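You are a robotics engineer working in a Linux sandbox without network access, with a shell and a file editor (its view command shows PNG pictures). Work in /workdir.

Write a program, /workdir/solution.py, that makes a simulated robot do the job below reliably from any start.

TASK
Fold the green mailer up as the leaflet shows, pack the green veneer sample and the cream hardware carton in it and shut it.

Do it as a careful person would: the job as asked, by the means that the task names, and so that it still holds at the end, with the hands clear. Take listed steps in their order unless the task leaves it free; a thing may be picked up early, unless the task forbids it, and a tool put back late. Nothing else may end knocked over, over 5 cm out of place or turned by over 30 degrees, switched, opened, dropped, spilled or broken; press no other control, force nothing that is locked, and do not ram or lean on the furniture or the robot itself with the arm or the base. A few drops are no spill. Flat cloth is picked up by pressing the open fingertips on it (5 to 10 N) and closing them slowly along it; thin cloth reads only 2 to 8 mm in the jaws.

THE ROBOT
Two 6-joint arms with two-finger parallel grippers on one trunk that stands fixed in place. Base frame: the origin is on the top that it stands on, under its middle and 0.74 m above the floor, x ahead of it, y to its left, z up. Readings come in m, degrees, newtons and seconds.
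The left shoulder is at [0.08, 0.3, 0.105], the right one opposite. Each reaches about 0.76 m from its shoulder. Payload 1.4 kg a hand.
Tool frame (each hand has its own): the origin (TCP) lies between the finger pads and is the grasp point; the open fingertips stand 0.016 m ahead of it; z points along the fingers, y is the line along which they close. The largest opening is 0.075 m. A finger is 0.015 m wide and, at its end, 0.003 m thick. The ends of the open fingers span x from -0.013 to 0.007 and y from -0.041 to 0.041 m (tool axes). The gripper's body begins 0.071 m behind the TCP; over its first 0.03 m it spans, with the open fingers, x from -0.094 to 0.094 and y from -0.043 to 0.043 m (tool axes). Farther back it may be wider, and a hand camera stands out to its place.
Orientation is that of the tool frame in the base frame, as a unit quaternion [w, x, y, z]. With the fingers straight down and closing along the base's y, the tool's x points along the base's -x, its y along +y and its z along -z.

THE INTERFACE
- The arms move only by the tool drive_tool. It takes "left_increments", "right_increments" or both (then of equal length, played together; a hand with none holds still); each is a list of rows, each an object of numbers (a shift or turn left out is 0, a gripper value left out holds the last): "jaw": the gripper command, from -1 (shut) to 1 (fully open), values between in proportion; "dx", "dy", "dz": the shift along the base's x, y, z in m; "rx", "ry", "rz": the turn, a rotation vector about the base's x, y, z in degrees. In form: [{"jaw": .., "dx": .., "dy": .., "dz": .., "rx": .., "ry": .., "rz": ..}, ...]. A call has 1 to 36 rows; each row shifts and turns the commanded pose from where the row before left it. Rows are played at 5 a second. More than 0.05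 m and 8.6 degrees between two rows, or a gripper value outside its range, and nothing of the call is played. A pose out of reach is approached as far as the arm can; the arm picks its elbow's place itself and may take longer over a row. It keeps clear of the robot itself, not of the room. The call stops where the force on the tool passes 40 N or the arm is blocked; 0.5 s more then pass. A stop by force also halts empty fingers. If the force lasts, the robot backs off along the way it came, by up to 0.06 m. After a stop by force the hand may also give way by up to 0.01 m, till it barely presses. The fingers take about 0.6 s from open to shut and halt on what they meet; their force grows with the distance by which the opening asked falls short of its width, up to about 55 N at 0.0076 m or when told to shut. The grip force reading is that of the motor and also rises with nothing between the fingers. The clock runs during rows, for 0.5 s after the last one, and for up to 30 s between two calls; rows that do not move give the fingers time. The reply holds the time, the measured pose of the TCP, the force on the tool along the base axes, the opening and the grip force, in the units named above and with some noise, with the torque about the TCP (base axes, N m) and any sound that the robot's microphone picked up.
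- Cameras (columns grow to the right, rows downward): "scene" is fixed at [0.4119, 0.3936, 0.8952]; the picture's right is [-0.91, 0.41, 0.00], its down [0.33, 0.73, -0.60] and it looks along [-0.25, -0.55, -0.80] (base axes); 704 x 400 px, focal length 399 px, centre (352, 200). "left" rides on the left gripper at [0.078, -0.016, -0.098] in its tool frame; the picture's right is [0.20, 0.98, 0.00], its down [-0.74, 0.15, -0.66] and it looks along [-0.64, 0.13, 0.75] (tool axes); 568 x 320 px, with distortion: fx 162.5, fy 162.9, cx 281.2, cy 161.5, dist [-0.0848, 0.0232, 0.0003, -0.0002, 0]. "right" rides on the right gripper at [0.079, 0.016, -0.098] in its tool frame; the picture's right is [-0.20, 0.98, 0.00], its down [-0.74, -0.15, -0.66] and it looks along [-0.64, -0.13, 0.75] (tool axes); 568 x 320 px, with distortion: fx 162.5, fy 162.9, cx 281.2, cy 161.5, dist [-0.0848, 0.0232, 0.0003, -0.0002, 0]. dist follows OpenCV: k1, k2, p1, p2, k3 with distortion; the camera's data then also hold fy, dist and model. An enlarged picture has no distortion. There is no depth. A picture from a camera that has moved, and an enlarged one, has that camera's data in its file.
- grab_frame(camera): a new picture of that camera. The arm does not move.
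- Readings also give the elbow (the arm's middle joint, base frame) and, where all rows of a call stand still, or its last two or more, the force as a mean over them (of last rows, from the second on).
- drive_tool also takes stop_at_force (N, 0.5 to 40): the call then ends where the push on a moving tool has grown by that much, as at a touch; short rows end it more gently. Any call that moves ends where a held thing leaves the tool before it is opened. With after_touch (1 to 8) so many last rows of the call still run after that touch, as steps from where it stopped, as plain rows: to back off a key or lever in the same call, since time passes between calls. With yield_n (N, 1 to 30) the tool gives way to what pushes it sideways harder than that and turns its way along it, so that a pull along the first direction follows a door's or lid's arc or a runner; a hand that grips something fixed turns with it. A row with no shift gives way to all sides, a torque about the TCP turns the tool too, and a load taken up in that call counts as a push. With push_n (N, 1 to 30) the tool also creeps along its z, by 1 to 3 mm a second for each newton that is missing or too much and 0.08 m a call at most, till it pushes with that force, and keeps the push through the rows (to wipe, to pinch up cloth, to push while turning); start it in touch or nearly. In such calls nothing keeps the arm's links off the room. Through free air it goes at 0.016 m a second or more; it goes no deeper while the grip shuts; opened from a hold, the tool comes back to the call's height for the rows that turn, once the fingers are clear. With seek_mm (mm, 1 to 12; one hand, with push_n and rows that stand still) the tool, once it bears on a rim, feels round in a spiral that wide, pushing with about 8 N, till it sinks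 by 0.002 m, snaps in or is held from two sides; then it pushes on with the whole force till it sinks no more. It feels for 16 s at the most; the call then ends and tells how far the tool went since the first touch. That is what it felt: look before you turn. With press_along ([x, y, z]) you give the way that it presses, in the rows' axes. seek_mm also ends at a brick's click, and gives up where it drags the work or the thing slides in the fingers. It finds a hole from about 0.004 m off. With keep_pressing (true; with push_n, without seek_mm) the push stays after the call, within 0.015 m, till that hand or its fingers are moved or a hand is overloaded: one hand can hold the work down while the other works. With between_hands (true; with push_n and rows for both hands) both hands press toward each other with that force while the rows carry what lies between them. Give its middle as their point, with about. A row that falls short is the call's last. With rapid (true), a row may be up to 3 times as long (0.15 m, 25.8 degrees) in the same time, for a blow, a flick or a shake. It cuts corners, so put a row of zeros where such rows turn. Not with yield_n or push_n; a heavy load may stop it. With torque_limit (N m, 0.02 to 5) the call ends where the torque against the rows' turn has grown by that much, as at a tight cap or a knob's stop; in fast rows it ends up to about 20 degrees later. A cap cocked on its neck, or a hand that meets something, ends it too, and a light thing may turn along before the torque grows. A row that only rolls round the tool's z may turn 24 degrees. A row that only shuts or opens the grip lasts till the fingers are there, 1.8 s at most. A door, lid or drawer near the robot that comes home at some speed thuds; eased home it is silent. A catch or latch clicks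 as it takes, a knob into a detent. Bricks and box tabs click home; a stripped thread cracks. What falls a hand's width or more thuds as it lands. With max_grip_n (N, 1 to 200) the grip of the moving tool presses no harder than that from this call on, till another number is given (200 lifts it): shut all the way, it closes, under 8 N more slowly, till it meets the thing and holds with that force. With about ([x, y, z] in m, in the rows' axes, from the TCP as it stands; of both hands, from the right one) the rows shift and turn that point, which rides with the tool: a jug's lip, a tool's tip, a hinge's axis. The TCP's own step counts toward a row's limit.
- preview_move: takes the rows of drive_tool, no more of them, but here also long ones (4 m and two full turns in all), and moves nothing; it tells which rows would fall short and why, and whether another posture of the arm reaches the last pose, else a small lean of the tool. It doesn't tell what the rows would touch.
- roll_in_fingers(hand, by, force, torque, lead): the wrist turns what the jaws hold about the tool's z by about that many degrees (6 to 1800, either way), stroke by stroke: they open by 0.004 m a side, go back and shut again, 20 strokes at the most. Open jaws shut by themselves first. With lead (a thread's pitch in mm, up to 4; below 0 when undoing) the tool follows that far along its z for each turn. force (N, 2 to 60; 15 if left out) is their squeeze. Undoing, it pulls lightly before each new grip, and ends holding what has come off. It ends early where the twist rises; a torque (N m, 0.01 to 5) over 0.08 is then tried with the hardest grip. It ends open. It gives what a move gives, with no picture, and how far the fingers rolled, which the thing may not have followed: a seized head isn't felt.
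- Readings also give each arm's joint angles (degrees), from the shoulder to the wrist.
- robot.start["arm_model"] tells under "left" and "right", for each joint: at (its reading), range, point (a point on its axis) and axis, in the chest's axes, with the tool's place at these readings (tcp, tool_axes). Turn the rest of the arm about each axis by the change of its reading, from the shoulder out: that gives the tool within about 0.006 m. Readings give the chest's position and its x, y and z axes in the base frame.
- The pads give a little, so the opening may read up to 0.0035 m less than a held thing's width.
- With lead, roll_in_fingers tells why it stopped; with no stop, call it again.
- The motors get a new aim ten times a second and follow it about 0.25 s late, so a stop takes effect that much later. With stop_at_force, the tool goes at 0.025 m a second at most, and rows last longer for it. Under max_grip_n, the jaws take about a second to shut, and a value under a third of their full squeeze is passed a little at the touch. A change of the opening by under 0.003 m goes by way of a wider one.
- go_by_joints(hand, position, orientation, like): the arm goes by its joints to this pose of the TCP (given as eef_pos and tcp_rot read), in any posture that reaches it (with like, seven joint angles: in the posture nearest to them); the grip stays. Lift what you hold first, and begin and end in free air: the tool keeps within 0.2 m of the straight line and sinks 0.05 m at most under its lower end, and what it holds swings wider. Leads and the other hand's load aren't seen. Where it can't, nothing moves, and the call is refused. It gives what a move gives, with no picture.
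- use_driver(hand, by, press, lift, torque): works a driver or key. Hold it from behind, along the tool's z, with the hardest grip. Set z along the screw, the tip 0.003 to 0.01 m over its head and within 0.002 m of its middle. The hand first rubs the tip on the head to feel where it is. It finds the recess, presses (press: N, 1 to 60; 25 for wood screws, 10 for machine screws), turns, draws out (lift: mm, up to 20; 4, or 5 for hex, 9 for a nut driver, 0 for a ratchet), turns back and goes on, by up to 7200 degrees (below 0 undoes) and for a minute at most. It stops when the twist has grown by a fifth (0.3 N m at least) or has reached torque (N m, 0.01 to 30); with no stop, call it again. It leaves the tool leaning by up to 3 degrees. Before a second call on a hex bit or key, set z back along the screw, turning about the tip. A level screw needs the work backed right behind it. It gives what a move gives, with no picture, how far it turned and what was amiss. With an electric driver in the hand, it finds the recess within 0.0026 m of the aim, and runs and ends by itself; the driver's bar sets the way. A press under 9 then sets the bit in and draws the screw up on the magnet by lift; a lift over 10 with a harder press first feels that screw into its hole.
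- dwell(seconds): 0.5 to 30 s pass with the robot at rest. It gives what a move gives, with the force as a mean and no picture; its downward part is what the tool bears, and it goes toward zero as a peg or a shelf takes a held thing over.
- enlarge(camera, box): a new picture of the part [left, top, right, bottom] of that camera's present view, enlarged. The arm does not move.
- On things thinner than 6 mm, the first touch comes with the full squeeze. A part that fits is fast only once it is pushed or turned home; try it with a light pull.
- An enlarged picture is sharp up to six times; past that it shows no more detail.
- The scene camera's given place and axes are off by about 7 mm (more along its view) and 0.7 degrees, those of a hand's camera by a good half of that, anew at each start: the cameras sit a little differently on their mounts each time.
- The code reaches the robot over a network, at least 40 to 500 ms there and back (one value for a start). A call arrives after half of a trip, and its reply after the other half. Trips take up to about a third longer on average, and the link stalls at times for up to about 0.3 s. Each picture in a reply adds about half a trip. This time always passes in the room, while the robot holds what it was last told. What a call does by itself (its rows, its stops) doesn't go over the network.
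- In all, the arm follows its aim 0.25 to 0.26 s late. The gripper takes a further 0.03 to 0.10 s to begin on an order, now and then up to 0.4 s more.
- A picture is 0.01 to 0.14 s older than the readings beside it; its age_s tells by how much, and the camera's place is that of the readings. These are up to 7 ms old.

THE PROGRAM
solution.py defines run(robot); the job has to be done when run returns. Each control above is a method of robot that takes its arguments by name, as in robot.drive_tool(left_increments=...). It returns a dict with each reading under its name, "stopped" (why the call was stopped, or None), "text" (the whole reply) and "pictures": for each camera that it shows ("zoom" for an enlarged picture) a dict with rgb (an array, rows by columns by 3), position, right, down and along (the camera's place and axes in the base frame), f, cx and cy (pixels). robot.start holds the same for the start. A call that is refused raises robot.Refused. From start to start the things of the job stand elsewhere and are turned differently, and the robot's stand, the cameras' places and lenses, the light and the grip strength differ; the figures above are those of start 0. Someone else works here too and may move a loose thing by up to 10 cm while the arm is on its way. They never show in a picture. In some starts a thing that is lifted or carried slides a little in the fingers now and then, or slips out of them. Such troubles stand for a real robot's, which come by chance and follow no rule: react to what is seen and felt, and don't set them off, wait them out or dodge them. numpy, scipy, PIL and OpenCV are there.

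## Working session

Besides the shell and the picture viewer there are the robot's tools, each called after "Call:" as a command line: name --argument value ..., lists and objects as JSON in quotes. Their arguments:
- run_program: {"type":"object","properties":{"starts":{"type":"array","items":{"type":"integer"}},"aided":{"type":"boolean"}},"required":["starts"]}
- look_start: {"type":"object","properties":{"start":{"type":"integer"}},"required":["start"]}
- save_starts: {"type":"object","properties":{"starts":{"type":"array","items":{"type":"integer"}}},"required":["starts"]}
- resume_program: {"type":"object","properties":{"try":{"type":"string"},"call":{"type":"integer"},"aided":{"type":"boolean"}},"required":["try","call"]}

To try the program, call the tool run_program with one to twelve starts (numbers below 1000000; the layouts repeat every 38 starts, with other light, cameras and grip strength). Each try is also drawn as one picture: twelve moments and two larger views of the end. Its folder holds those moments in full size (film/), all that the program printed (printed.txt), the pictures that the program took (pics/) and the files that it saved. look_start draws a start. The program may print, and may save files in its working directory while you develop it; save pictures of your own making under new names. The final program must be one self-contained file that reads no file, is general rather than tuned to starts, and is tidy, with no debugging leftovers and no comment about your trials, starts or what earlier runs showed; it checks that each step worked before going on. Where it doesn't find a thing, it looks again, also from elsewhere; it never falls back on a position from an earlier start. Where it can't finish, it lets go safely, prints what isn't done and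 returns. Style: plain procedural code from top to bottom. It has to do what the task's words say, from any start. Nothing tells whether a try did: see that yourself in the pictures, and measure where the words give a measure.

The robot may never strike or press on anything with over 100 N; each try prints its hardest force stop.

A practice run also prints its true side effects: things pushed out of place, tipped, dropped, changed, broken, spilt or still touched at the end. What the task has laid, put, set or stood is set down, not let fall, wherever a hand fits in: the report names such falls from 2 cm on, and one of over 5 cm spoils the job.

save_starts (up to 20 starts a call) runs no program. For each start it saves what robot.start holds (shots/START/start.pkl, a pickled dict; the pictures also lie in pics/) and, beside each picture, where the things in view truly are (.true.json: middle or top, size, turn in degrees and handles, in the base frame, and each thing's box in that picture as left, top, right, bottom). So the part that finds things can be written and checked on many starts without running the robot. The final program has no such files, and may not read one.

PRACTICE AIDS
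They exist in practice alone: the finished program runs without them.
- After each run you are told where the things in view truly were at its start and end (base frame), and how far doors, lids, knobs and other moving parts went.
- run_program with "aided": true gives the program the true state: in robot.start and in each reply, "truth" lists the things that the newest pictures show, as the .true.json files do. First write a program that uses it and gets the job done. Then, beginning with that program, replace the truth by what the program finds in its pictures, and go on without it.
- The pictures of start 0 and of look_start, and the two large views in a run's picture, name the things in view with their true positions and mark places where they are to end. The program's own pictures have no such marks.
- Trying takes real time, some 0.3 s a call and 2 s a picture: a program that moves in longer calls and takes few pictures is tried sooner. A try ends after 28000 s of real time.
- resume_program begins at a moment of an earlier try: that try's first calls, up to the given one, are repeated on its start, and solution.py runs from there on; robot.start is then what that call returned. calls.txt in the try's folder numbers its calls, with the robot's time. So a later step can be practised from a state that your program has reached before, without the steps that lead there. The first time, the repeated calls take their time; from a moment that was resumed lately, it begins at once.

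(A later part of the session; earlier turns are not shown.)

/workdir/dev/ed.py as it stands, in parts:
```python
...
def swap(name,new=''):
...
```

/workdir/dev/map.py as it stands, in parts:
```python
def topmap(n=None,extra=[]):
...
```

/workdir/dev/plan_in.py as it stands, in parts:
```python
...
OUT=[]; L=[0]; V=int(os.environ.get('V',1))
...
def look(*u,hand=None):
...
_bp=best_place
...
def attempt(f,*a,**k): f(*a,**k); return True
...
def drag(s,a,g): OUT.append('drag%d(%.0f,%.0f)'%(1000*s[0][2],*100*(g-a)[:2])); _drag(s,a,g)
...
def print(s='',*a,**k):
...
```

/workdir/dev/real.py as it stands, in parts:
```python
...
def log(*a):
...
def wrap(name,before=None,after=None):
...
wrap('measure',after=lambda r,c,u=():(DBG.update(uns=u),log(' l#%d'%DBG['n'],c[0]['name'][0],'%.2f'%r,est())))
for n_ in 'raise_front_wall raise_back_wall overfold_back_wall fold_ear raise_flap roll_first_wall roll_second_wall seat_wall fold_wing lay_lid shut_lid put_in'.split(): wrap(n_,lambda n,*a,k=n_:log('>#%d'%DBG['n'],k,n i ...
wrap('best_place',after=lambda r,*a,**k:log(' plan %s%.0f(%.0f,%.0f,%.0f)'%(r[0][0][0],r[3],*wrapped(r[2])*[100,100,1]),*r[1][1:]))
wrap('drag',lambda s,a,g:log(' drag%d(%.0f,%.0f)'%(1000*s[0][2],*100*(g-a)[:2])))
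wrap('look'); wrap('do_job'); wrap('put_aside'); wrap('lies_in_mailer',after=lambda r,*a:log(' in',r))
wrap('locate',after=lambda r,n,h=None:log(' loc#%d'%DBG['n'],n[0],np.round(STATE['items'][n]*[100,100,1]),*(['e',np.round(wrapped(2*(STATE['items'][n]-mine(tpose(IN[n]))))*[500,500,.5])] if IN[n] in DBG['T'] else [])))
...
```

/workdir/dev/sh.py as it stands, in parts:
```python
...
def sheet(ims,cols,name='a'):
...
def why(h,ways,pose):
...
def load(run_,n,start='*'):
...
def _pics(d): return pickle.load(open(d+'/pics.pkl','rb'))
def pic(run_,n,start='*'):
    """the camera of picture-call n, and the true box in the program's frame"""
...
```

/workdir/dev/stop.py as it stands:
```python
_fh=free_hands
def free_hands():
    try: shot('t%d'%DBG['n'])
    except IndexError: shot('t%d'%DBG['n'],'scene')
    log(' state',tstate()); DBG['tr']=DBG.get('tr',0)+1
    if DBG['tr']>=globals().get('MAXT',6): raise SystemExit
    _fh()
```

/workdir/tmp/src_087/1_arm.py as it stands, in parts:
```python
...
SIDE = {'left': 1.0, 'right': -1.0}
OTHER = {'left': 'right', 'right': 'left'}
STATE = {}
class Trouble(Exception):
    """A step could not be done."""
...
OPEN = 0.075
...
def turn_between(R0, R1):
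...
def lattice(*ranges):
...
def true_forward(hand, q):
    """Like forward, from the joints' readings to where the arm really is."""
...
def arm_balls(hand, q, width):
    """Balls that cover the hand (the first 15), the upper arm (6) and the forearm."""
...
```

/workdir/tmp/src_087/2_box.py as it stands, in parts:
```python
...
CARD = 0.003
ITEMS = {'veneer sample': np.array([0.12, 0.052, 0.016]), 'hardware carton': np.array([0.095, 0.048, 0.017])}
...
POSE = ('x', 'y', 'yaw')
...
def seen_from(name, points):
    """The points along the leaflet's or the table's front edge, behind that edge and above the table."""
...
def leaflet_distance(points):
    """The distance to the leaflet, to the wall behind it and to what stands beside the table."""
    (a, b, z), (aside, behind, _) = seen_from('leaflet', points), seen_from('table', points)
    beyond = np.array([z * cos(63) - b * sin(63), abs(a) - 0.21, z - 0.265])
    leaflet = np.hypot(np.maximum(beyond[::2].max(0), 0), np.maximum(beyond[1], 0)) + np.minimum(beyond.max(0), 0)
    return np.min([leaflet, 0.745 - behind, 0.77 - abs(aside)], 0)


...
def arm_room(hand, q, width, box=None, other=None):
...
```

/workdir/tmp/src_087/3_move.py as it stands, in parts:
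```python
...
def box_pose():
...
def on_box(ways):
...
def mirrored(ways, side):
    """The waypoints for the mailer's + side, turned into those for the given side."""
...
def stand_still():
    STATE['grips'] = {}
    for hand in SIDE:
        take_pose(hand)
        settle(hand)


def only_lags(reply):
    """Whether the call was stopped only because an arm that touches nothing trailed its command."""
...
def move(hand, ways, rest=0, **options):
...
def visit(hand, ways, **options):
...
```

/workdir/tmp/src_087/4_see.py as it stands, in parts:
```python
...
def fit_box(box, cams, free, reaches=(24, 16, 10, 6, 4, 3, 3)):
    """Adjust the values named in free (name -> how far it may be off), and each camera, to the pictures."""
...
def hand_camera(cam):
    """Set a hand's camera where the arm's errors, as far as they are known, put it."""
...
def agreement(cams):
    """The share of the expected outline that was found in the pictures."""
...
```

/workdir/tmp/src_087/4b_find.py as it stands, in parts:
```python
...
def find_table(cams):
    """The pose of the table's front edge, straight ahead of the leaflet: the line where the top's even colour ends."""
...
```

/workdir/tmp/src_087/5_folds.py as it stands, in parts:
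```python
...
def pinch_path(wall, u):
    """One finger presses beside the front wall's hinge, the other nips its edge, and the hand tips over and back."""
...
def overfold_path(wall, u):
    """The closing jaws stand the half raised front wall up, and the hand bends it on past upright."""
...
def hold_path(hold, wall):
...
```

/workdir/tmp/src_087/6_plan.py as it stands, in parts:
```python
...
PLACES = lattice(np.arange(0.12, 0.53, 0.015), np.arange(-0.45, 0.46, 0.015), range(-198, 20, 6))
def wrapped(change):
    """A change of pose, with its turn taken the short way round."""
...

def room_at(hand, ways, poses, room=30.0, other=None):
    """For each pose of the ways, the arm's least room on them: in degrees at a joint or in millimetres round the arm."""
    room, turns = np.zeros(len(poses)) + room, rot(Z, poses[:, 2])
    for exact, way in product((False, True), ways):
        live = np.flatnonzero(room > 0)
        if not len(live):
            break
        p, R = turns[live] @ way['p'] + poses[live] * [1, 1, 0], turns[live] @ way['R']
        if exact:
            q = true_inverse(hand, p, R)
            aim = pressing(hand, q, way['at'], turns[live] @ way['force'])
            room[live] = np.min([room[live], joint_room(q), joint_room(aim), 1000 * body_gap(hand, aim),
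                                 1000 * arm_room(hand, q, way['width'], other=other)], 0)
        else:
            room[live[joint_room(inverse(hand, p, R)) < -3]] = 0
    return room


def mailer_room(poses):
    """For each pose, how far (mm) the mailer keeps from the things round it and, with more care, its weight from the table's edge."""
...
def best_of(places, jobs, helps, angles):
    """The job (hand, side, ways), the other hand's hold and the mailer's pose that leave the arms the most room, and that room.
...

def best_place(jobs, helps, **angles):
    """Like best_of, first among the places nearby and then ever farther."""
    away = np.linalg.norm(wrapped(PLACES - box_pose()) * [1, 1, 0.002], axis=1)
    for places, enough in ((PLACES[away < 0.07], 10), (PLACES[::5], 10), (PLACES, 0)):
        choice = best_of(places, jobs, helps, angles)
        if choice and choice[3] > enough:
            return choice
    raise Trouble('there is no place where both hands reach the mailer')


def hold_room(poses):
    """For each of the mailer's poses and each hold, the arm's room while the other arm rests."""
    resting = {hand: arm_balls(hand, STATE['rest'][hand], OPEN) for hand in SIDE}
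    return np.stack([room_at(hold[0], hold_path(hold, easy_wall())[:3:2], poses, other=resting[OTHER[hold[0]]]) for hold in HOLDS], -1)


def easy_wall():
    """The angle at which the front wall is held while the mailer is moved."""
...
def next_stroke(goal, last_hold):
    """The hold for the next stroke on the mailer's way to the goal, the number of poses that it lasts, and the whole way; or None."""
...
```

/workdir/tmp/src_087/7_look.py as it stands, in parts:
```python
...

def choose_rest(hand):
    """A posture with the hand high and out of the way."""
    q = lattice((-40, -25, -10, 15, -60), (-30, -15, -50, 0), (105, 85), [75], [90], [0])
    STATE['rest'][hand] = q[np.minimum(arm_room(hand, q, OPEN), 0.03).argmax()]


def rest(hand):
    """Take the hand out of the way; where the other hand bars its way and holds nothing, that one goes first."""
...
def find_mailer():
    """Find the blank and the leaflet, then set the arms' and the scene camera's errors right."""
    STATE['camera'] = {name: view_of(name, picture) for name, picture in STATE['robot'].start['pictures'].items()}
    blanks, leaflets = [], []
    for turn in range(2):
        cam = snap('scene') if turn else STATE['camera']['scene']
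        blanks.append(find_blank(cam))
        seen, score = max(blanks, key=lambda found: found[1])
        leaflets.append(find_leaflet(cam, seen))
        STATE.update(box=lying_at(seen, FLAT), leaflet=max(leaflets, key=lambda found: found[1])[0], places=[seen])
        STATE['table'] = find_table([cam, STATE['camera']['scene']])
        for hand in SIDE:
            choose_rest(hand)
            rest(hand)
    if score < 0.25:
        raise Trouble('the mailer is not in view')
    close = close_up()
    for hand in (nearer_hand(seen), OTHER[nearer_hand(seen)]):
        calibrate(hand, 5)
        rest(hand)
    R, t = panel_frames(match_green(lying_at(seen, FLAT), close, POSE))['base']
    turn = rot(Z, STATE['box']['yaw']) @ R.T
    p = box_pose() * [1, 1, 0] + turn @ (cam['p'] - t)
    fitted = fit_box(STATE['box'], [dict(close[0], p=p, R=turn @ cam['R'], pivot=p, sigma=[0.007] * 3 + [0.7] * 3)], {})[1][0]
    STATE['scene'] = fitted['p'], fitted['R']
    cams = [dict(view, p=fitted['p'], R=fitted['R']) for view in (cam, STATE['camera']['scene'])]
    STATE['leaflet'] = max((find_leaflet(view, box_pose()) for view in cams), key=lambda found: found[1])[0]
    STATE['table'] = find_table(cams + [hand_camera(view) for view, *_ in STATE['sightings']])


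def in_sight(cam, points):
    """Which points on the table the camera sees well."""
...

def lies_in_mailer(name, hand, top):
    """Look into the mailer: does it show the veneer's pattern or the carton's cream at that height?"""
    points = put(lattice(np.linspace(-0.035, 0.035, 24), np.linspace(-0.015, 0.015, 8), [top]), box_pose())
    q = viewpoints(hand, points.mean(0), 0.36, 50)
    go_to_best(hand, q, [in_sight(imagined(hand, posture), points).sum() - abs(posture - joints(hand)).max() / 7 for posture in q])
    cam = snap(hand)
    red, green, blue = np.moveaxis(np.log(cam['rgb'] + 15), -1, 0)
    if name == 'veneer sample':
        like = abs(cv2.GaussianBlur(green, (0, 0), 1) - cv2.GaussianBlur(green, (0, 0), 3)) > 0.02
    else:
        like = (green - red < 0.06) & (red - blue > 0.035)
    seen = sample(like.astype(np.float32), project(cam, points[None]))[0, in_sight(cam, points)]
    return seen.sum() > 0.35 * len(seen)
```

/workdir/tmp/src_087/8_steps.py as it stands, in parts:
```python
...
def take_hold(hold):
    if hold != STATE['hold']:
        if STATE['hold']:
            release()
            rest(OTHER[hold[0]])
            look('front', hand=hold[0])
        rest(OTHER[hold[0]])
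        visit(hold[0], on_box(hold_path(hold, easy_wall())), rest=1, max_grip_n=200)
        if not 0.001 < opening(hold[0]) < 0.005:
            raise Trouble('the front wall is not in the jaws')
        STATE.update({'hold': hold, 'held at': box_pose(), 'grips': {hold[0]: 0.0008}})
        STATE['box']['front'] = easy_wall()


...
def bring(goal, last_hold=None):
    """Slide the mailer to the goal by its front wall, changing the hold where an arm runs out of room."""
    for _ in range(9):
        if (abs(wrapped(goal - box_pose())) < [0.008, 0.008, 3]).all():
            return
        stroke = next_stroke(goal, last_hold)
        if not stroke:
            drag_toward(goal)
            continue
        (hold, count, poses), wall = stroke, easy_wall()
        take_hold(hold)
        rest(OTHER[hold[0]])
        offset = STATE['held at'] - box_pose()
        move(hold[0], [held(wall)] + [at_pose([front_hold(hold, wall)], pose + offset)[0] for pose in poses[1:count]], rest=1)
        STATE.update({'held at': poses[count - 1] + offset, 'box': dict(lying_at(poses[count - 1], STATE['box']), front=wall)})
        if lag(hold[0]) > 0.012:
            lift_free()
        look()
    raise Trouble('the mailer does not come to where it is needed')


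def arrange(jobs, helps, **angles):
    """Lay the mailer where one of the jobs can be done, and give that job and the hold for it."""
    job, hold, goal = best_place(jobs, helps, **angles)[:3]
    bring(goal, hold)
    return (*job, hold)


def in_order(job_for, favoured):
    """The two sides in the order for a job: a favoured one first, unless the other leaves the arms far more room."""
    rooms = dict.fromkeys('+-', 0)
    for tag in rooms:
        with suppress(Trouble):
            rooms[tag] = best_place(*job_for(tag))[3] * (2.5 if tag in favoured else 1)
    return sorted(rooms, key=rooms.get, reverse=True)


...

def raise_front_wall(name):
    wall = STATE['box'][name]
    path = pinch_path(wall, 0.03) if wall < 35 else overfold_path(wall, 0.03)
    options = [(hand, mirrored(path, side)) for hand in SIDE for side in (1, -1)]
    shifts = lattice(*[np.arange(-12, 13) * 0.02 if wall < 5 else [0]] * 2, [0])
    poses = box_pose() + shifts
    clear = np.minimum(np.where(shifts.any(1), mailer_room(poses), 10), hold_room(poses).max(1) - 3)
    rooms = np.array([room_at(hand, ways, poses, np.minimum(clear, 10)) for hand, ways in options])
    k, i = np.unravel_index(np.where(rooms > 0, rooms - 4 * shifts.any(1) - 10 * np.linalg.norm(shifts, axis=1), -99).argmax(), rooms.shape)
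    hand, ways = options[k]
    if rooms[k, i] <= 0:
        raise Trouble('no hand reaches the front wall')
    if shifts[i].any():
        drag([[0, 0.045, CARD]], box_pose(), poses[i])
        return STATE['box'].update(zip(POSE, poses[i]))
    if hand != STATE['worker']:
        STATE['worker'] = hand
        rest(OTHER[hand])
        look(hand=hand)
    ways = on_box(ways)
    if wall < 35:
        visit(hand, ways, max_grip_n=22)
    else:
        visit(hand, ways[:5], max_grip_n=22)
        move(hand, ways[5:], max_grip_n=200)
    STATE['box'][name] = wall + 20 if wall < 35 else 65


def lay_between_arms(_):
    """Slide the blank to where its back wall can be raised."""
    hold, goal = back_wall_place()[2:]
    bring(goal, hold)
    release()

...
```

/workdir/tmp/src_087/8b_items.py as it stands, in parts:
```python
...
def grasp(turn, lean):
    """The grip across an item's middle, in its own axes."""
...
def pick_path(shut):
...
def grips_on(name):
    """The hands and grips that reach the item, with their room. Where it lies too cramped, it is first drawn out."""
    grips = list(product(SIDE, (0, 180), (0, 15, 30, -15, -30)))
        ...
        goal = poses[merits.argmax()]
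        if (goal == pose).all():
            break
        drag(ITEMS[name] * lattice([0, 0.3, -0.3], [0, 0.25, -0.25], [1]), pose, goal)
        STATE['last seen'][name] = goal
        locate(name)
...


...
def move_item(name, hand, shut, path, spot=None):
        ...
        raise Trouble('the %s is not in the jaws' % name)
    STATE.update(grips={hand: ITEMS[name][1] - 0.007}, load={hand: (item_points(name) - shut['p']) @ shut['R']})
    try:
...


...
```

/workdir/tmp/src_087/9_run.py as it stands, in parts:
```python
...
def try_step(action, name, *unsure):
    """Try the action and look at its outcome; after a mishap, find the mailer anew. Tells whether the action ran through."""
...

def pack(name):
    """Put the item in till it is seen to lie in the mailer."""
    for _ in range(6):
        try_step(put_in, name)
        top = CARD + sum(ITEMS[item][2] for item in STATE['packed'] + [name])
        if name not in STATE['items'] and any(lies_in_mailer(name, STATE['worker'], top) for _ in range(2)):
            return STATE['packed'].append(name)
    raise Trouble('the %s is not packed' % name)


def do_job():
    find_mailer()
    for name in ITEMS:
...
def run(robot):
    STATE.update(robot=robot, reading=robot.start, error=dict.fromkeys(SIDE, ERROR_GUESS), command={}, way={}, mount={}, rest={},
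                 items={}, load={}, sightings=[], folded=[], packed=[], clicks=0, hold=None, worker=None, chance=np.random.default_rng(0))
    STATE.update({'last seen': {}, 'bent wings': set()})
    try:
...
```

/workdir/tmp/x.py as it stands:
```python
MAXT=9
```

```bash
cd /workdir && cat > tmp/q.py <<'E'
exec(open('dev/sh.py').read())
d=load(89,40,16); print(STATE['error']['right'])
for p in _pics(d):
    if p[1]=='right' and (p[0]<25 or 76<p[0]<135):
        try: cam,box=pic(89,p[0],16)
        except Exception as e: continue
        if box is None: continue
        cmd=STATE['command']['right']
        if p[0]<25: load(89,40,16); cam=hand_camera(cam); box=STATE['box']
        best=None
        for dq in (0,4,-4,8,-8):
            c=hand_camera(dict(cam,q=cam['q']+[0,0,0,dq,0,0],sigma=[.01]*3+[4]*3)); f=fit_box(box,[c],{})[1][0]
            if best is None or agreement([f])>best[0]: best=agreement([f]),f
        a,f=best; ax=true_forward('right',cam['q'])[3]; t=turn_between(cam['R'],f['R'])
        print(p[0],'%.2f'%a,np.round(cam['q']),'lag',np.round(cam['q']-cmd,1)[3:],'turn',np.round(ax[3:]@t,1),np.round(1000*(f['pivot']-cam['pivot'])))
E=[]
for d in sorted(glob.glob('runs/08[3-9]_start*')):
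    try: load(int(d[5:8]),100,d.split('start')[1]); E+=list(STATE['error'].values())
    except Exception: pass
print(len(E)); print(np.mean(E,0)); print(np.std(E,0)); print(np.sort(np.array(E)[:,3]).round(1))
E
python3 tmp/q.py
```

```text
[-0.634 -0.696  1.629  8.345 -2.614 -2.34   0.001  0.003  0.     0.01  -0.003 -0.086  0.013 -0.002 -0.006 -0.509 -0.144]
8 0.86 [52.  7. 92. 79. 86. 32.] lag [-0.9  0.1  0.7] turn [-0.3 -0.2 -0.3] [-1. -1.  1.]
10 0.93 [-16.  -9. 122.  72.  54. -67.] lag [ 0.3  0.2 -0.1] turn [0.6 0.3 0.2] [ 4.  1. -2.]
13 0.90 [154. -46. 136.  69. 134. -55.] lag [-4.6  1.  -0.1] turn [-0.1  0.6  0.1] [ 0. -3. -1.]
16 0.94 [ -7. -44. 114.  80.  73.  91.] lag [ 0.7 -0.7 -1.1] turn [0.2 0.3 0.1] [ 1.  1. -1.]
18 0.93 [ 90. -33. 116.  75. 102. -91.] lag [-0.  -0.   0.5] turn [-1.  -1.5  0.5] [-6. -2. -0.]
79 0.92 [ -8. -10. 120.  71.  58. -38.] lag [0.2 0.2 0.9] turn [0.3 0.1 0.5] [ 4. -1. -1.]
85 0.92 [  2.  13. 106.  79.  56. -19.] lag [-0.4  0.5 -0.2] turn [ 0.2  0.2 -0.1] [ 2. -0.  1.]
90 0.92 [68. 18. 82. 77. 86. 32.] lag [-0.3  0.4  0.4] turn [-0.2 -0.1  0.4] [ 0. -3.  1.]
95 0.93 [ 45.  -6. 106.  64.  76.  23.] lag [-0.9  0.2  0.2] turn [ 0.1 -0.5  0.5] [-1. -1.  2.]
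97 0.93 [ 45.  -6. 106.  64.  76.  23.] lag [-0.5  0.2  0.2] turn [-0.2 -0.5  0.5] [-0. -0.  2.]
103 0.92 [ 85. -10. 113.  65.  96.   8.] lag [ 0.  -0.2 -0.5] turn [-0.3 -0.7  0.6] [-2. -4.  0.]
109 0.90 [  6.  -3. 113.  72.  65. -26.] lag [-0.1  0.6 -0.6] turn [ 0.1 -0.   0.7] [ 2. -0.  0.]
117 0.92 [ 23. -22. 119.  67.  69. -39.] lag [ 0.5 -0.   0.2] turn [-0.1 -0.6  1.2] [ 1. -1.  1.]
125 0.82 [ 59.   8.  95.  79. 102.  77.] lag [ 0.1 -0.2  0.2] turn [-0.6 -0.4  0.6] [ 1. -4.  2.]
42
[-0.092  0.014  0.34   0.247 -0.265 -0.121  0.     0.     0.001  0.127 -0.009 -0.005 -0.    -0.    -0.    -0.052 -0.91 ]
[0.41  0.323 0.409 2.679 1.449 2.07  0.003 0.002 0.003 0.21  0.184 0.06  0.006 0.002 0.002 0.212 0.359]
[-5.3 -3.6 -2.8 -2.6 -2.6 -2.5 -2.2 -2.2 -2.  -2.  -1.9 -1.8 -1.7 -1.6 -1.4 -0.4 -0.2 -0.   0.1  0.3  0.5  0.6  0.7  0.7  0.7  0.7  0.9  0.9  1.   1.2  1.3  1.3  1.3
  1.3  1.5  2.8  3.   3.1  3.2  3.3  8.3  8.4]
```

```bash
cd /workdir; ./lt 89 45 28-45 | cut -c1-500; ./lt 89 45 149-285 | sed -E 's/; \.[0-9]+ [a-z]+[0-9]+ [lr]\[[^;]*w[0-9]+//g' | cut -c1-1800; cat dev/map.py | head -30; cat dev/plan.py
```

```text
cal#29 l 10 off [-12.7 1.3 -0.4]; loc#34 v [-1 17 156] e [-2 2 1]; loc#38 h [44 -31 107] e [-0 2 0]; TROUBLE#38 there is no place where both hands reach the mailer best_place; plan l5(27,-42,-66) -1 85; plan l13(32,-45,-54) -1 100; TROUBLE#38 no hand can grip the veneer sample put_aside>grips_on; state; loc#45 v [-1 17 154] e [-2 2 -1]; TROUBLE#45 no hand can grip the veneer sample put_aside>grips_on; state
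l#149 l 0.93 M30,-45,-62 e-3,0,0; >#149 overfold_back_wall; plan r13(21,-12,-96) -1 125 F=68 B=34; l#156 l 0.95 M32,-35,-90 e-3,-1,0 F=61; l#161 r 0.92 M32,-35,-90 e1,-2,0 F=66; l#167 l 0.90 M25,-18,-95 e0,-1,0 F=61; l#172 l 0.90 M25,-18,-95 e1,0,0 F=67 B=31; l#178 r 0.89 M22,-13,-96 e0,0,-1 F=61 B=52; l#190 l 0.93 M22,-13,-96 e3,2,-1; >#190 fold_ear front ear-; plan l13(24,-9,-72) 1 125 F=68 B=49; l#197 r 0.91 M25,-9,-73 e2,0,0 F=61; l#202 r 0.91 M25,-9,-72 e1,-1,-1 F=67 F=90 fe-=68; l#210 l 0.89 M26,-10,-73 e4,1,-1 ~fe-78; >#210 fold_ear back ear-; plan l10(29,-42,-84) -1 85 F=67; l#215 l 0.85 M26,-11,-71 e2,1,-1 F=61; l#220 r 0.89 M26,-11,-71 e2,0,-1 F=67 B=46; l#226 l 0.94 M30,-42,-84 e-3,1,-1 F=89 be-=54; l#232 l 0.94 M30,-42,-84 e-2,1,-1; >#232 fold_ear front ear+; plan r13(32,-31,-102) -1 135 F=67; l#237 l 0.89 M33,-32,-102 e-2,0,-1 F=61; l#242 l 0.90 M33,-32,-102 e-1,-1,-1 tilt2 F=65 F=90 fe+=62; l#250 r 0.89 M33,-32,-102 e-1,0,-1; >#250 fold_ear back ear+; plan r11(27,-30,-126) -1 135 F=67; l#255 r 0.84 M29,-30,-126 e1,1,0 F=90 B=49 be+=55; l#261 r 0.90 M28,-30,-126 e1,0,0; plan r11(14,11,-72) -1 125; plan l13(30,-36,-84) -1 85; >#261 raise_flap outer+; plan r11(14,11,-72) -1 125; drag3(-3,8) F=61; l#268 r 0.86 M27,-24,-129 e1,-1,-1; drag3(-3,8) B=45; l#273 r 0.76 M24,-20,-140 e2,0,-1; drag3(-2,8); l#278 r 0.78 M22,-16,-148 e3,0,-1; drag3(-2,8); l#283 r 0.88 M20,-12,-158 e2,0,-1; drag3(-2,8)
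def topmap(n=None,extra=[]):
    im=np.full((420,620,3),255,np.uint8); f=lambda p:(int(310-p[1]*330),int(280-p[0]*330))
    g=lattice(np.arange(-.42,.85,.003),np.arange(-.93,.93,.003),[0])
    for m,c in ((on_table(g)>0,(225,215,190)),(leaflet_distance(g+.02*Z)<0.004,(90,90,255))):
        u,v=(310-g[m,1]*330).astype(int),(280-g[m,0]*330).astype(int); im[np.clip(v,0,419),u]=c
    for h in SIDE: cv2.circle(im,f(foot_of(h)),18,(0,0,0),-1)
    cv2.circle(im,f([0,0]),17,(90,90,90),-1)
    for b,c in [(STATE['box'],(0,130,0))]+[(lying_at(p,FLAT),(255,0,0)) for p in extra]:
        for k,(R,t) in panel_frames(b).items(): cv2.polylines(im,[np.array([f(R@np.r_[o,0]+t) for o in PANELS[k]['outline']])],True,c)
    for k,p in STATE['items'].items(): cv2.polylines(im,[np.array([f(x) for x in put(np.array([[-.5,-.5,0],[-.5,.5,0],[.5,.5,0],[.5,-.5,0]])*ITEMS[k],p)])],True,(200,100,0),2)
    for x in(.2,.4,.6): cv2.line(im,f([x,.9]),f([x,-.9]),(200,200,200))
    cv2.putText(im,str(n),(5,25),0,.8,(0,0,0),2); return im
"""planning-only dry run: python3 dev/plan.py starts..."""
import os; os.environ["OMP_NUM_THREADS"]=os.environ["OPENBLAS_NUM_THREADS"]="1"
import sys,glob,time,traceback,pickle
sys.path.insert(0,'/workdir/dev'); from mock import Mock
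def dry(n):
    g={}
    for f in sorted(glob.glob('/workdir/src/*.py')): exec(compile(open(f).read(),f,'exec'),g)
    exec(compile(open('/workdir/dev/plan_in.py').read(),'/workdir/dev/plan_in.py','exec'),g); m=Mock(n); g['N']=n; t=time.time()
    try: g['run'](m); e='OK'
    except Exception as x: e='FAIL '+str(x)[:50]+' '+'>'.join('%s:%d'%(f.name,f.lineno) for f in traceback.extract_tb(x.__traceback__)[5:])
    print(n,e,'L%d'%g['L'][0],*g['OUT'],flush=True,end='; ')
if __name__=='__main__':
    from multiprocessing import Pool
    Pool(2).map(dry,[int(a) for a in sys.argv[1:]],1)
```

```bash
cd /workdir && cat > tmp/q.py <<'E'
exec(open('dev/sh.py').read()); exec(open('dev/map.py').read())
load(89,38,45); a=topmap(45); print(STATE['items'])
name='veneer sample'; pose=STATE['last seen'][name]; STATE['items'].pop(name,0)
for hand,turn,lean in product(SIDE,(0,180),(0,15,30,-15,-30)): print(hand[0],turn,lean,why(hand,pick_path(grasp(turn,lean)),pose),end=' | ')
load(89,261,45); b=topmap(45,[np.array([.14,.11,-72])]); sheet([a[60:400,100:560],b[60:400,100:560]],2)
E
python3 tmp/q.py; cat dev/plan_in.py; sed -n 100,120p src/2_box.py; grep -n "^POST" -A3 src/2_box.py
```

```text
{'hardware carton': array([  0.44 ,  -0.309, 106.85 ])}
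l 0 0 7own@0 14post@1 20J4@0 | l 0 15 9own@0 16J6@0 21J4@7 | l 0 30 -6J6@0 12own@1 39table@0 | l 0 -15 13own@0 20J4@0 29J3@1 | l 0 -30 18J4@0 24own@0 30post@1 | l 180 0 11own@0 21J4@0 29J3@1 | l 180 15 7own@0 18J4@0 20post@0 | l 180 30 0J6@0 10own@0 16post@1 | l 180 -15 20J4@0 21own@0 25J1@1 | l 180 -30 11J1@0 32leaf@0 35own@0 | r 0 0 0J6@1 24post@1 39table@1 | r 0 15 -25post@0 -16J4@0 -5J6@1 | r 0 30 -49post@1 -33J3@0 -20J4@1 | r 0 -15 4J6@1 30post@1 39table@1 | r 0 -30 7J6@1 30post@1 39table@1 | r 180 0 -34post@7 -15J3@0 7J4@1 | r 180 15 2post@1 18J4@0 39table@1 | r 180 30 31post@1 34J4@0 39table@1 | r 180 -15 -58post@1 -33J3@0 39table@0 | r 180 -30 -69post@7 -53J3@0 39table@0 | import json,pickle,traceback,os
OUT=[]; L=[0]; V=int(os.environ.get('V',1))
def truth():
    return {t['name']:t for c in ('left','right','scene') for t in json.load(open(f'/workdir/shots/{N}/pics/000_{c}.true.json'))['things']}
def find_mailer():
    T=truth(); m=T['green mailer']; t=T.get('leaflet')
    STATE['camera']={k:view_of(k,p) for k,p in STATE['robot'].start['pictures'].items()}
    STATE.update(box=lying_at([*m['centre'][:2],m['yaw']],FLAT),places=[],leaflet=np.r_[t['centre'][:2]-0.0965*rot(Z,t['yaw'])[:2,1],t['yaw']] if t else pickle.load(open('/workdir/tmp/leaf.pkl','rb'))[N])
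    STATE['table']=pickle.load(open('/workdir/tmp/table.pkl','rb'))[N]
    for h in SIDE: choose_rest(h); rest(h)
    for h in SIDE: calibrate(h,1); rest(h)
def calibrate(hand,n):
    q=mailer_views(hand); go_to_best(hand,q,np.zeros(len(q)))
def look(*u,hand=None):
    hand=OTHER[STATE['hold'][0]] if STATE['hold'] else hand or nearer_hand(box_pose()); L[0]+=1
    q=mailer_views(hand)
    try: go_to_best(hand,q,-abs(q-STATE['command'][hand]).max(1,initial=0))
    except Trouble: OUT.append('NOVIEW%d'%len(q))
def opening(h): return max(STATE['reading'][h+'_width'],0.05 if any(f.name=='move_item' for f in traceback.extract_stack(limit=9)) else 0.009 if any(f.name in('lock_wall','fold_wing') for f in traceback.extract_stack(limit=2)) else 0.002)
_bp=best_place
def best_place(j,h,**k):
    r=_bp(j,h,**k); f=[f.name for f in traceback.extract_stack() if f.name not in('arrange','best_place')][-1].split('_')[-2:]
    f=f[0] if f[-1]=='wall' else f[-1]
    if V>1 or r[3]<8: OUT.append('%s:%s%.0f(%.0f,%.0f,%.0f)%d'%(f[:4],r[0][0][0],r[3],*wrapped(r[2])*[100,100,1],r[1][2]*(-1 if r[1][1]==r[0][1] else 1)))
    return r
def fold(action,name,least=None,tries=4):
    for _ in range(tries):
        action(name); look(hand=STATE['worker'])
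        if not least and name not in STATE['folded']: STATE['folded'].append(name)
        if STATE['box'][name]>=(least or 0): return
    raise Trouble('loop '+name)
def lies_in_mailer(*a): return True
def attempt(f,*a,**k): f(*a,**k); return True
_dj=do_job
def do_job():
    try: _dj()
    except Trouble as e: pickle.dump({k:v for k,v in STATE.items() if k!='robot'},open('/workdir/tmp/fail%d.pkl'%N,'wb')); raise RuntimeError(str(e)).with_traceback(e.__traceback__)
_drag=drag
def drag(s,a,g): OUT.append('drag%d(%.0f,%.0f)'%(1000*s[0][2],*100*(g-a)[:2])); _drag(s,a,g)
def locate(name,hand=None):
    t=truth()[{'v':'green ','h':'cream '}[name[0]]+name]; p=STATE['items'].setdefault(name,STATE['last seen'].get(name,np.r_[t['centre'][:2],t['yaw']])); hand=hand or nearer_hand(p); release(); q=viewpoints(hand,p*[1,1,0],.33,55); go_to_best(hand,q,-abs(q-STATE['command'][hand]).max(1,initial=0))
_mi=move_item
_pr=print
def print(s='',*a,**k):
    if str(s)!='The mailer is folded, packed and shut.': _pr(s,*a,**k)
def lag(h): return 0
def mailer_moved(h): return False
def lock_wall(name,hand,ways): move(hand,ways); move(hand,on_box(mirrored(latch_path(),side_of(name)))); expect(side_of(name), outer=90, top=82, inner=98, front_ear=90, back_ear=90); visit(hand, on_box(mirrored(seat_path(), side_of(name))))
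def move_item(n,h,s,w,spot=None):
    if V>1: OUT.append('%s:%s(%.0f,%.0f)>(%.0f,%.0f)l%d'%(n[0],h[0],*100*STATE['items'][n][:2],*100*w[0]['p'][:2],-np.degrees(np.arcsin(s['R'][2,0]))))
    _mi(n,h,s,w,spot)


def item_points(name):
    return lattice([-0.4, -0.13, 0.13, 0.4], [-0.27, 0.27], [0.2]) * ITEMS[name]


def item_balls():
    """Balls that cover the items that lie on the table."""
    return np.vstack([np.zeros((0, 4))] + [with_radii(put(item_points(name), pose), [0.018] * 8) for name, pose in STATE['items'].items()])


def body_gap(hand, q):
    """How far the hand's corners keep from the upper arm and from the arms' feet, beyond what the robot itself allows."""
    p, R, places, axes = forward(hand, q)
    motor = places[..., 4:5, :] + 0.067 * SIDE[hand] * axes[..., 4:5, :]
    corners = np.concatenate([p[..., None, :] + HULL[:, :3] * [1, SIDE[hand], 1] @ np.swapaxes(R, -1, -2), motor], -2)
    radii = np.r_[HULL[:, 3], 0.017]
    upper = with_radii(np.linspace(places[..., 1, :], places[..., 2, :], 6, axis=-2)[..., :5, :], [0.063, 0.06, 0.055, 0.045, 0.04])
    beyond = np.maximum(abs(np.where(Y, abs(corners), corners) - [0.06, 0.3, 0]) - [0.062, 0.127, 0.08], 0)
    return np.minimum(ball_gap(with_radii(corners, radii), upper), (np.linalg.norm(beyond, axis=-1) - radii).min(-1))

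5:POST = np.array([[min(0, 0.015 - 0.3 * z), 0, z, 0.052 if z < 0.1 else 0.04] for z in np.arange(0.02, 0.9, 0.03)])
6-HULL = np.array([[1, 40, 7, 1], [1, -40, 7, 1], [-1, 50, -57, 2], [-1, -50, -57, 2], [-78, 55, -55, 1], [-78, -55, -55, 1],
7-                 [-28, -7, -86, 26], [-63, 0, -102, 15], [-46, 0, -168, 19], [54, -12, -116, 2], [89, -19, -108, 1]]) / 1000
8-
```

```bash
cd /workdir && ./ed <<'E'
sub('2','0.745 - behind','0.73 - behind')
swap('choose_rest','''def choose_rest(hand):
    """A posture with the hand high, out of the way and far from the room's wall."""
    q = lattice((-40, -25, -10, 15, -60), (-30, -15, -50, 0), (105, 85), [75], [90], [0])
    toward_wall = seen_from('table', arm_balls(hand, q, OPEN)[..., :3])[1].max(-1)
    merit = np.minimum(arm_room(hand, q, OPEN), 0.03) - 0.02 * np.maximum(toward_wall - 0.52, 0) - 0.003 * (q[:, 1] < -40)
    STATE['rest'][hand] = q[merit.argmax()]
''')
sub('7','''        for hand in SIDE:
            choose_rest(hand)
            rest(hand)
    if score''','''        for hand in SIDE:
            choose_rest(hand)
        for hand in SIDE:
            with suppress(Trouble):
                rest(hand)
    if score''',
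'''    STATE['table'] = find_table(cams + [hand_camera(view) for view, *_ in STATE['sightings']])
''','''    STATE['table'] = find_table(cams + [hand_camera(view) for view, *_ in STATE['sightings']])
    for hand in SIDE:
        choose_rest(hand)
''',
'''def lies_in_mailer(name, hand, top):
    """Look into the mailer: does it show the veneer's pattern or the carton's cream at that height?"""
''','''def see_packed(name, hand):
    """Look into the mailer, and count the item as packed if the veneer's pattern or the carton's cream shows at its height."""
    top = CARD + sum(ITEMS[item][2] for item in STATE['packed'] + [name])
''',
'''    return seen.sum() > 0.35 * len(seen)
''','''    if len(seen) > 20 and seen.mean() > 0.35:
        STATE['packed'].append(name)
''')
swap('pack','''def pack(name):
    """Put the item in till it is seen to lie in the mailer."""
    for _ in range(7):
        STATE['carried'] = None
        try_step(put_in, name)
        for hand in (STATE['worker'], OTHER[STATE['worker']], STATE['worker']) * (STATE['carried'] == name):
            attempt(see_packed, name, hand)
            if name in STATE['packed']:
                return
            attempt(rest, hand)
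    raise Trouble('the %s is not packed' % name)
''')
sub('8b','''    STATE.update(grips={hand: ITEMS[name][1] - 0.007}, load''','''    STATE.update(carried=name, grips={hand: ITEMS[name][1] - 0.007}, load''',
'''        if (goal == pose).all():
            break
''','''        if (goal == pose).all():
            STATE['items'][name] = pose
            break
''')
sub('6','''def hold_room(poses):''','''def lies_at(goal):
    return (abs(wrapped(goal - box_pose())) < [0.008, 0.008, 3]).all()


def reachable_place(jobs, helps, **angles):
    """Like best_place, but a place that the mailer cannot be slid to is taken only for want of another, and has no room then."""
    places, choices = PLACES, []
    with suppress(Trouble):
        while len(choices) < 4:
            job, hold, goal, room = best_place(jobs, helps, places, **angles)
            if lies_at(goal) or next_stroke(goal, hold):
                return job, hold, goal, room
            choices.append((job, hold, goal, 0))
            places = places[pose_distance(places, goal) > 0.15]
    if not choices:
        raise Trouble('there is no place where both hands reach the mailer')
    return choices[0]


def hold_room(poses):''',
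'''def room_at(''','''def pose_distance(poses, pose):
    return np.linalg.norm(wrapped(poses - pose) * [1, 1, 0.002], axis=-1)


def room_at(''',
'''def best_place(jobs, helps, **angles):''','''def best_place(jobs, helps, places=PLACES, **angles):''',
'''    away = np.linalg.norm(wrapped(PLACES - box_pose()) * [1, 1, 0.002], axis=1)
    for places, enough in ((PLACES[away < 0.07], 10), (PLACES[::5], 10), (PLACES, 0)):
        choice = best_of(places, jobs, helps, angles)''','''    for some, enough in ((places[pose_distance(places, box_pose()) < 0.07], 10), (places[::5], 10), (places, 0)):
        choice = best_of(some, jobs, helps, angles)''')
sub('8','''        if (abs(wrapped(goal - box_pose())) < [0.008, 0.008, 3]).all():
            return
''','''        if lies_at(goal):
            return
''',
'best_place(jobs, helps, **angles)[:3]','reachable_place(jobs, helps, **angles)[:3]',
'best_place(*job_for(tag))[3]','reachable_place(*job_for(tag))[3]',
'''        rest(OTHER[hold[0]])
        visit(hold[0], on_box(hold_path(hold, easy_wall())), rest=1, max_grip_n=200)
''','''        if STATE['box']['front'] < 42:
            raise_front_wall('front')
            look('front', hand=STATE['worker'])
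        rest(OTHER[hold[0]])
        path, lower = hold_path(hold, easy_wall()), hold_path(hold, 57)
        if STATE['box']['front'] < 54 and room_at(hold[0], lower[:3], box_pose()[None])[0] > 1:
            path = lower + path[-1:]
        visit(hold[0], on_box(path), rest=1, max_grip_n=200)
''')
swap('raise_front_wall','''def raise_front_wall(name):
    """Pinch the front wall up or bend it on; where no hand has room for that, drag the blank. A grip that fails gives way to another."""
    wall = STATE['box'][name]
    path = pinch_path(wall, 0.03) if wall < 35 else overfold_path(wall, 0.03)
    options = list(product(SIDE, (1, -1)))
    shifts = lattice(*[np.arange(-12, 13) * 0.02] * 2, [0])
    poses, shifted = box_pose() + shifts, shifts.any(1)
    clear = np.minimum(np.where(shifted, mailer_room(poses), 10), hold_room(poses).max(1) - 3)
    if wall > 5:
        clear[~shifted] = 10
    rooms = np.array([room_at(hand, mirrored(path, side), poses, np.minimum(clear, 10)) for hand, side in options])
    failures = np.array([[sum(tried == option and wall < angle + 5 for tried, angle in STATE['pinches'])] for option in options])
    merits = rooms - (4 if wall < 5 else 9) * shifted - 10 * np.linalg.norm(shifts, axis=1) - 3 * failures
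    k, i = np.unravel_index(np.where(rooms > 0, merits, -999).argmax(), rooms.shape)
    hand, side = options[k]
    if rooms[k, i] <= 0:
        raise Trouble('no hand reaches the front wall')
    if shifted[i]:
        drag([[0, 0.045, CARD]], box_pose(), poses[i])
        return STATE['box'].update(zip(POSE, poses[i]))
    if hand != STATE['worker']:
        STATE['worker'] = hand
        rest(OTHER[hand])
        look(hand=hand)
    STATE['pinches'].append((options[k], wall))
    ways = on_box(mirrored(path, side))
    if wall < 35:
        visit(hand, ways, max_grip_n=22)
    else:
        visit(hand, ways[:5], max_grip_n=22)
        move(hand, ways[5:], max_grip_n=200)
    STATE['box'][name] = wall + 20 if wall < 35 else 65
''')
sub('9','sightings=[], folded=[]','sightings=[], pinches=[], folded=[]')
sub('dev/plan_in.py','def lies_in_mailer(*a): return True','def see_packed(n,h): STATE["packed"].append(n)','def best_place(j,h,**k):\n    r=_bp(j,h,**k)','def best_place(j,h,*a,**k):\n    r=_bp(j,h,*a,**k)',"('arrange','best_place')","('arrange','best_place','reachable_place')",'    for h in SIDE: choose_rest(h); rest(h)\n','    for h in SIDE: choose_rest(h)\n    for h in SIDE: rest(h)\n    if V>1: OUT.append(str([list(STATE["rest"][h][:3]) for h in SIDE]).replace("np.int64",""))\n')
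sub('dev/real.py',"wrap('lies_in_mailer',after=lambda r,*a:log(' in',r))","wrap('see_packed',after=lambda r,*a:log(' in',STATE['packed']))")
sub('lt',"        elif l.startswith('TROUBLE'):","        elif 'no place where both' in l or l.endswith('was blocked') and 'leant' not in l: pass\n        elif l.startswith('TROUBLE'):")
E
./mk && (time timeout 560 python3 dev/plan.py 3 6 7 11 12 15 27 37 25 16 20 0) 2>&1 | cut -c1-2500
```

```text
6 OK L59 plac:l3(30,-40,-60)-85 plac:l3(29,-39,-60)-85 plac:l2(29,-45,-72)-85 orde:r5(26,-10,-90)125 NOVIEW5 orde:r6(30,-18,-108)125 firs:r6(30,-18,-108)125 firs:r6(30,-18,-108)125; 3 OK L62 plac:l3(30,-37,-54)-85 drag17(-2,-2) drag3(2,-4) plac:l3(27,-45,-72)-85 plac:l2(29,-45,-72)-85 orde:r7(12,11,-72)135 orde:r2(23,-10,-84)100 orde:r6(30,-18,-108)125 firs:r6(30,-18,-108)125 firs:r6(30,-18,-108)125; 11 OK L57 plac:l4(30,-44,-66)-85 drag17(-10,-14) drag3(2,-8) plac:l4(30,-44,-66)-85 plac:l4(30,-44,-66)-85 orde:r6(30,-18,-108)125 firs:r6(30,-18,-108)125 firs:r6(30,-18,-108)125; 7 OK L57 plac:l3(30,-40,-60)-85 drag16(16,2) drag3(16,-24) plac:l3(29,-39,-60)-85 plac:l3(27,-45,-72)-85 orde:r7(12,11,-72)125 orde:r5(23,-7,-84)100 orde:r6(30,-18,-108)125 firs:r6(30,-18,-108)125 firs:r6(30,-18,-108)125; 12 OK L64 plac:l3(27,-45,-72)-85 drag17(-14,-2) plac:l3(27,-45,-72)-85 plac:l3(27,-45,-72)-85 orde:r2(32,-30,-132)125 orde:r6(30,-18,-108)125 firs:r6(30,-18,-108)125 firs:r6(30,-18,-108)125 seco:l5(26,-9,-72)135; 15 OK L61 plac:l3(27,-45,-72)-85 drag3(2,-10) plac:l3(27,-45,-72)-85 plac:l3(27,-45,-72)-85 orde:r0(30,-30,-132)125 NOVIEW1 orde:r6(30,-18,-108)125 firs:r6(30,-18,-108)125 firs:r6(30,-18,-108)125; 27 OK L61 plac:l5(29,-45,-72)-85 drag3(6,-10) plac:l5(29,-45,-72)-85 plac:l5(29,-45,-72)-85 orde:r7(12,11,-72)135 orde:r4(23,-9,-84)100 orde:r8(30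,-16,-102)125 firs:r8(30,-16,-102)125 firs:r8(30,-16,-102)125; 37 OK L63 plac:l3(27,-45,-72)-85 drag3(2,-4) plac:l3(27,-45,-72)-85 plac:l3(29,-45,-72)-85 orde:r7(23,-4,-78)100 flap:r7(23,-4,-78)100 orde:r6(30,-18,-108)125 firs:r6(30,-18,-108)125 firs:r6(30,-18,-108)125 drag16(2,0); 16 OK L50 drag17(6,-4); 25 OK L62 plac:r6(29,44,-108)-85 drag3(6,12) plac:r4(29,38,-120)-85 plac:r3(27,45,-108)-85 orde:l3(33,30,-48)125 NOVIEW8; 20 OK L53 drag17(10,-2); 0 OK L53 drag3(2,0); 
real	8m14.409s
user	14m38.806s
sys	1m8.006sTraceback (most recent call last):
  File "<stdin>", line 137, in <module>
  File "/workdir/dev/ed.py", line 5, in sub
    p=_f(k); s=open(p).read()
  File "/workdir/dev/ed.py", line 3, in _f
    def _f(k): return glob.glob('/workdir/src/%s_*.py'%k)[0] if len(str(k))<3 else '/workdir/'+k
                      ~~~~~~~~~~~~~~~~~~~~~~~~~~~~~~~~~~~^^^
IndexError: list index out of range
```

```bash
cd /workdir && ./ed <<'E'
sub('./lt',"        elif l.startswith('TROUBLE'):","        elif 'no place where both' in l or l.endswith('was blocked') and 'leant' not in l: pass\n        elif l.startswith('TROUBLE'):")
E
echo 'MAXT=12' > tmp/x.py; ./mk dev/real.py dev/stop.py tmp/x.py && cp -r src tmp/src_090
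```

```text
(no output)
```

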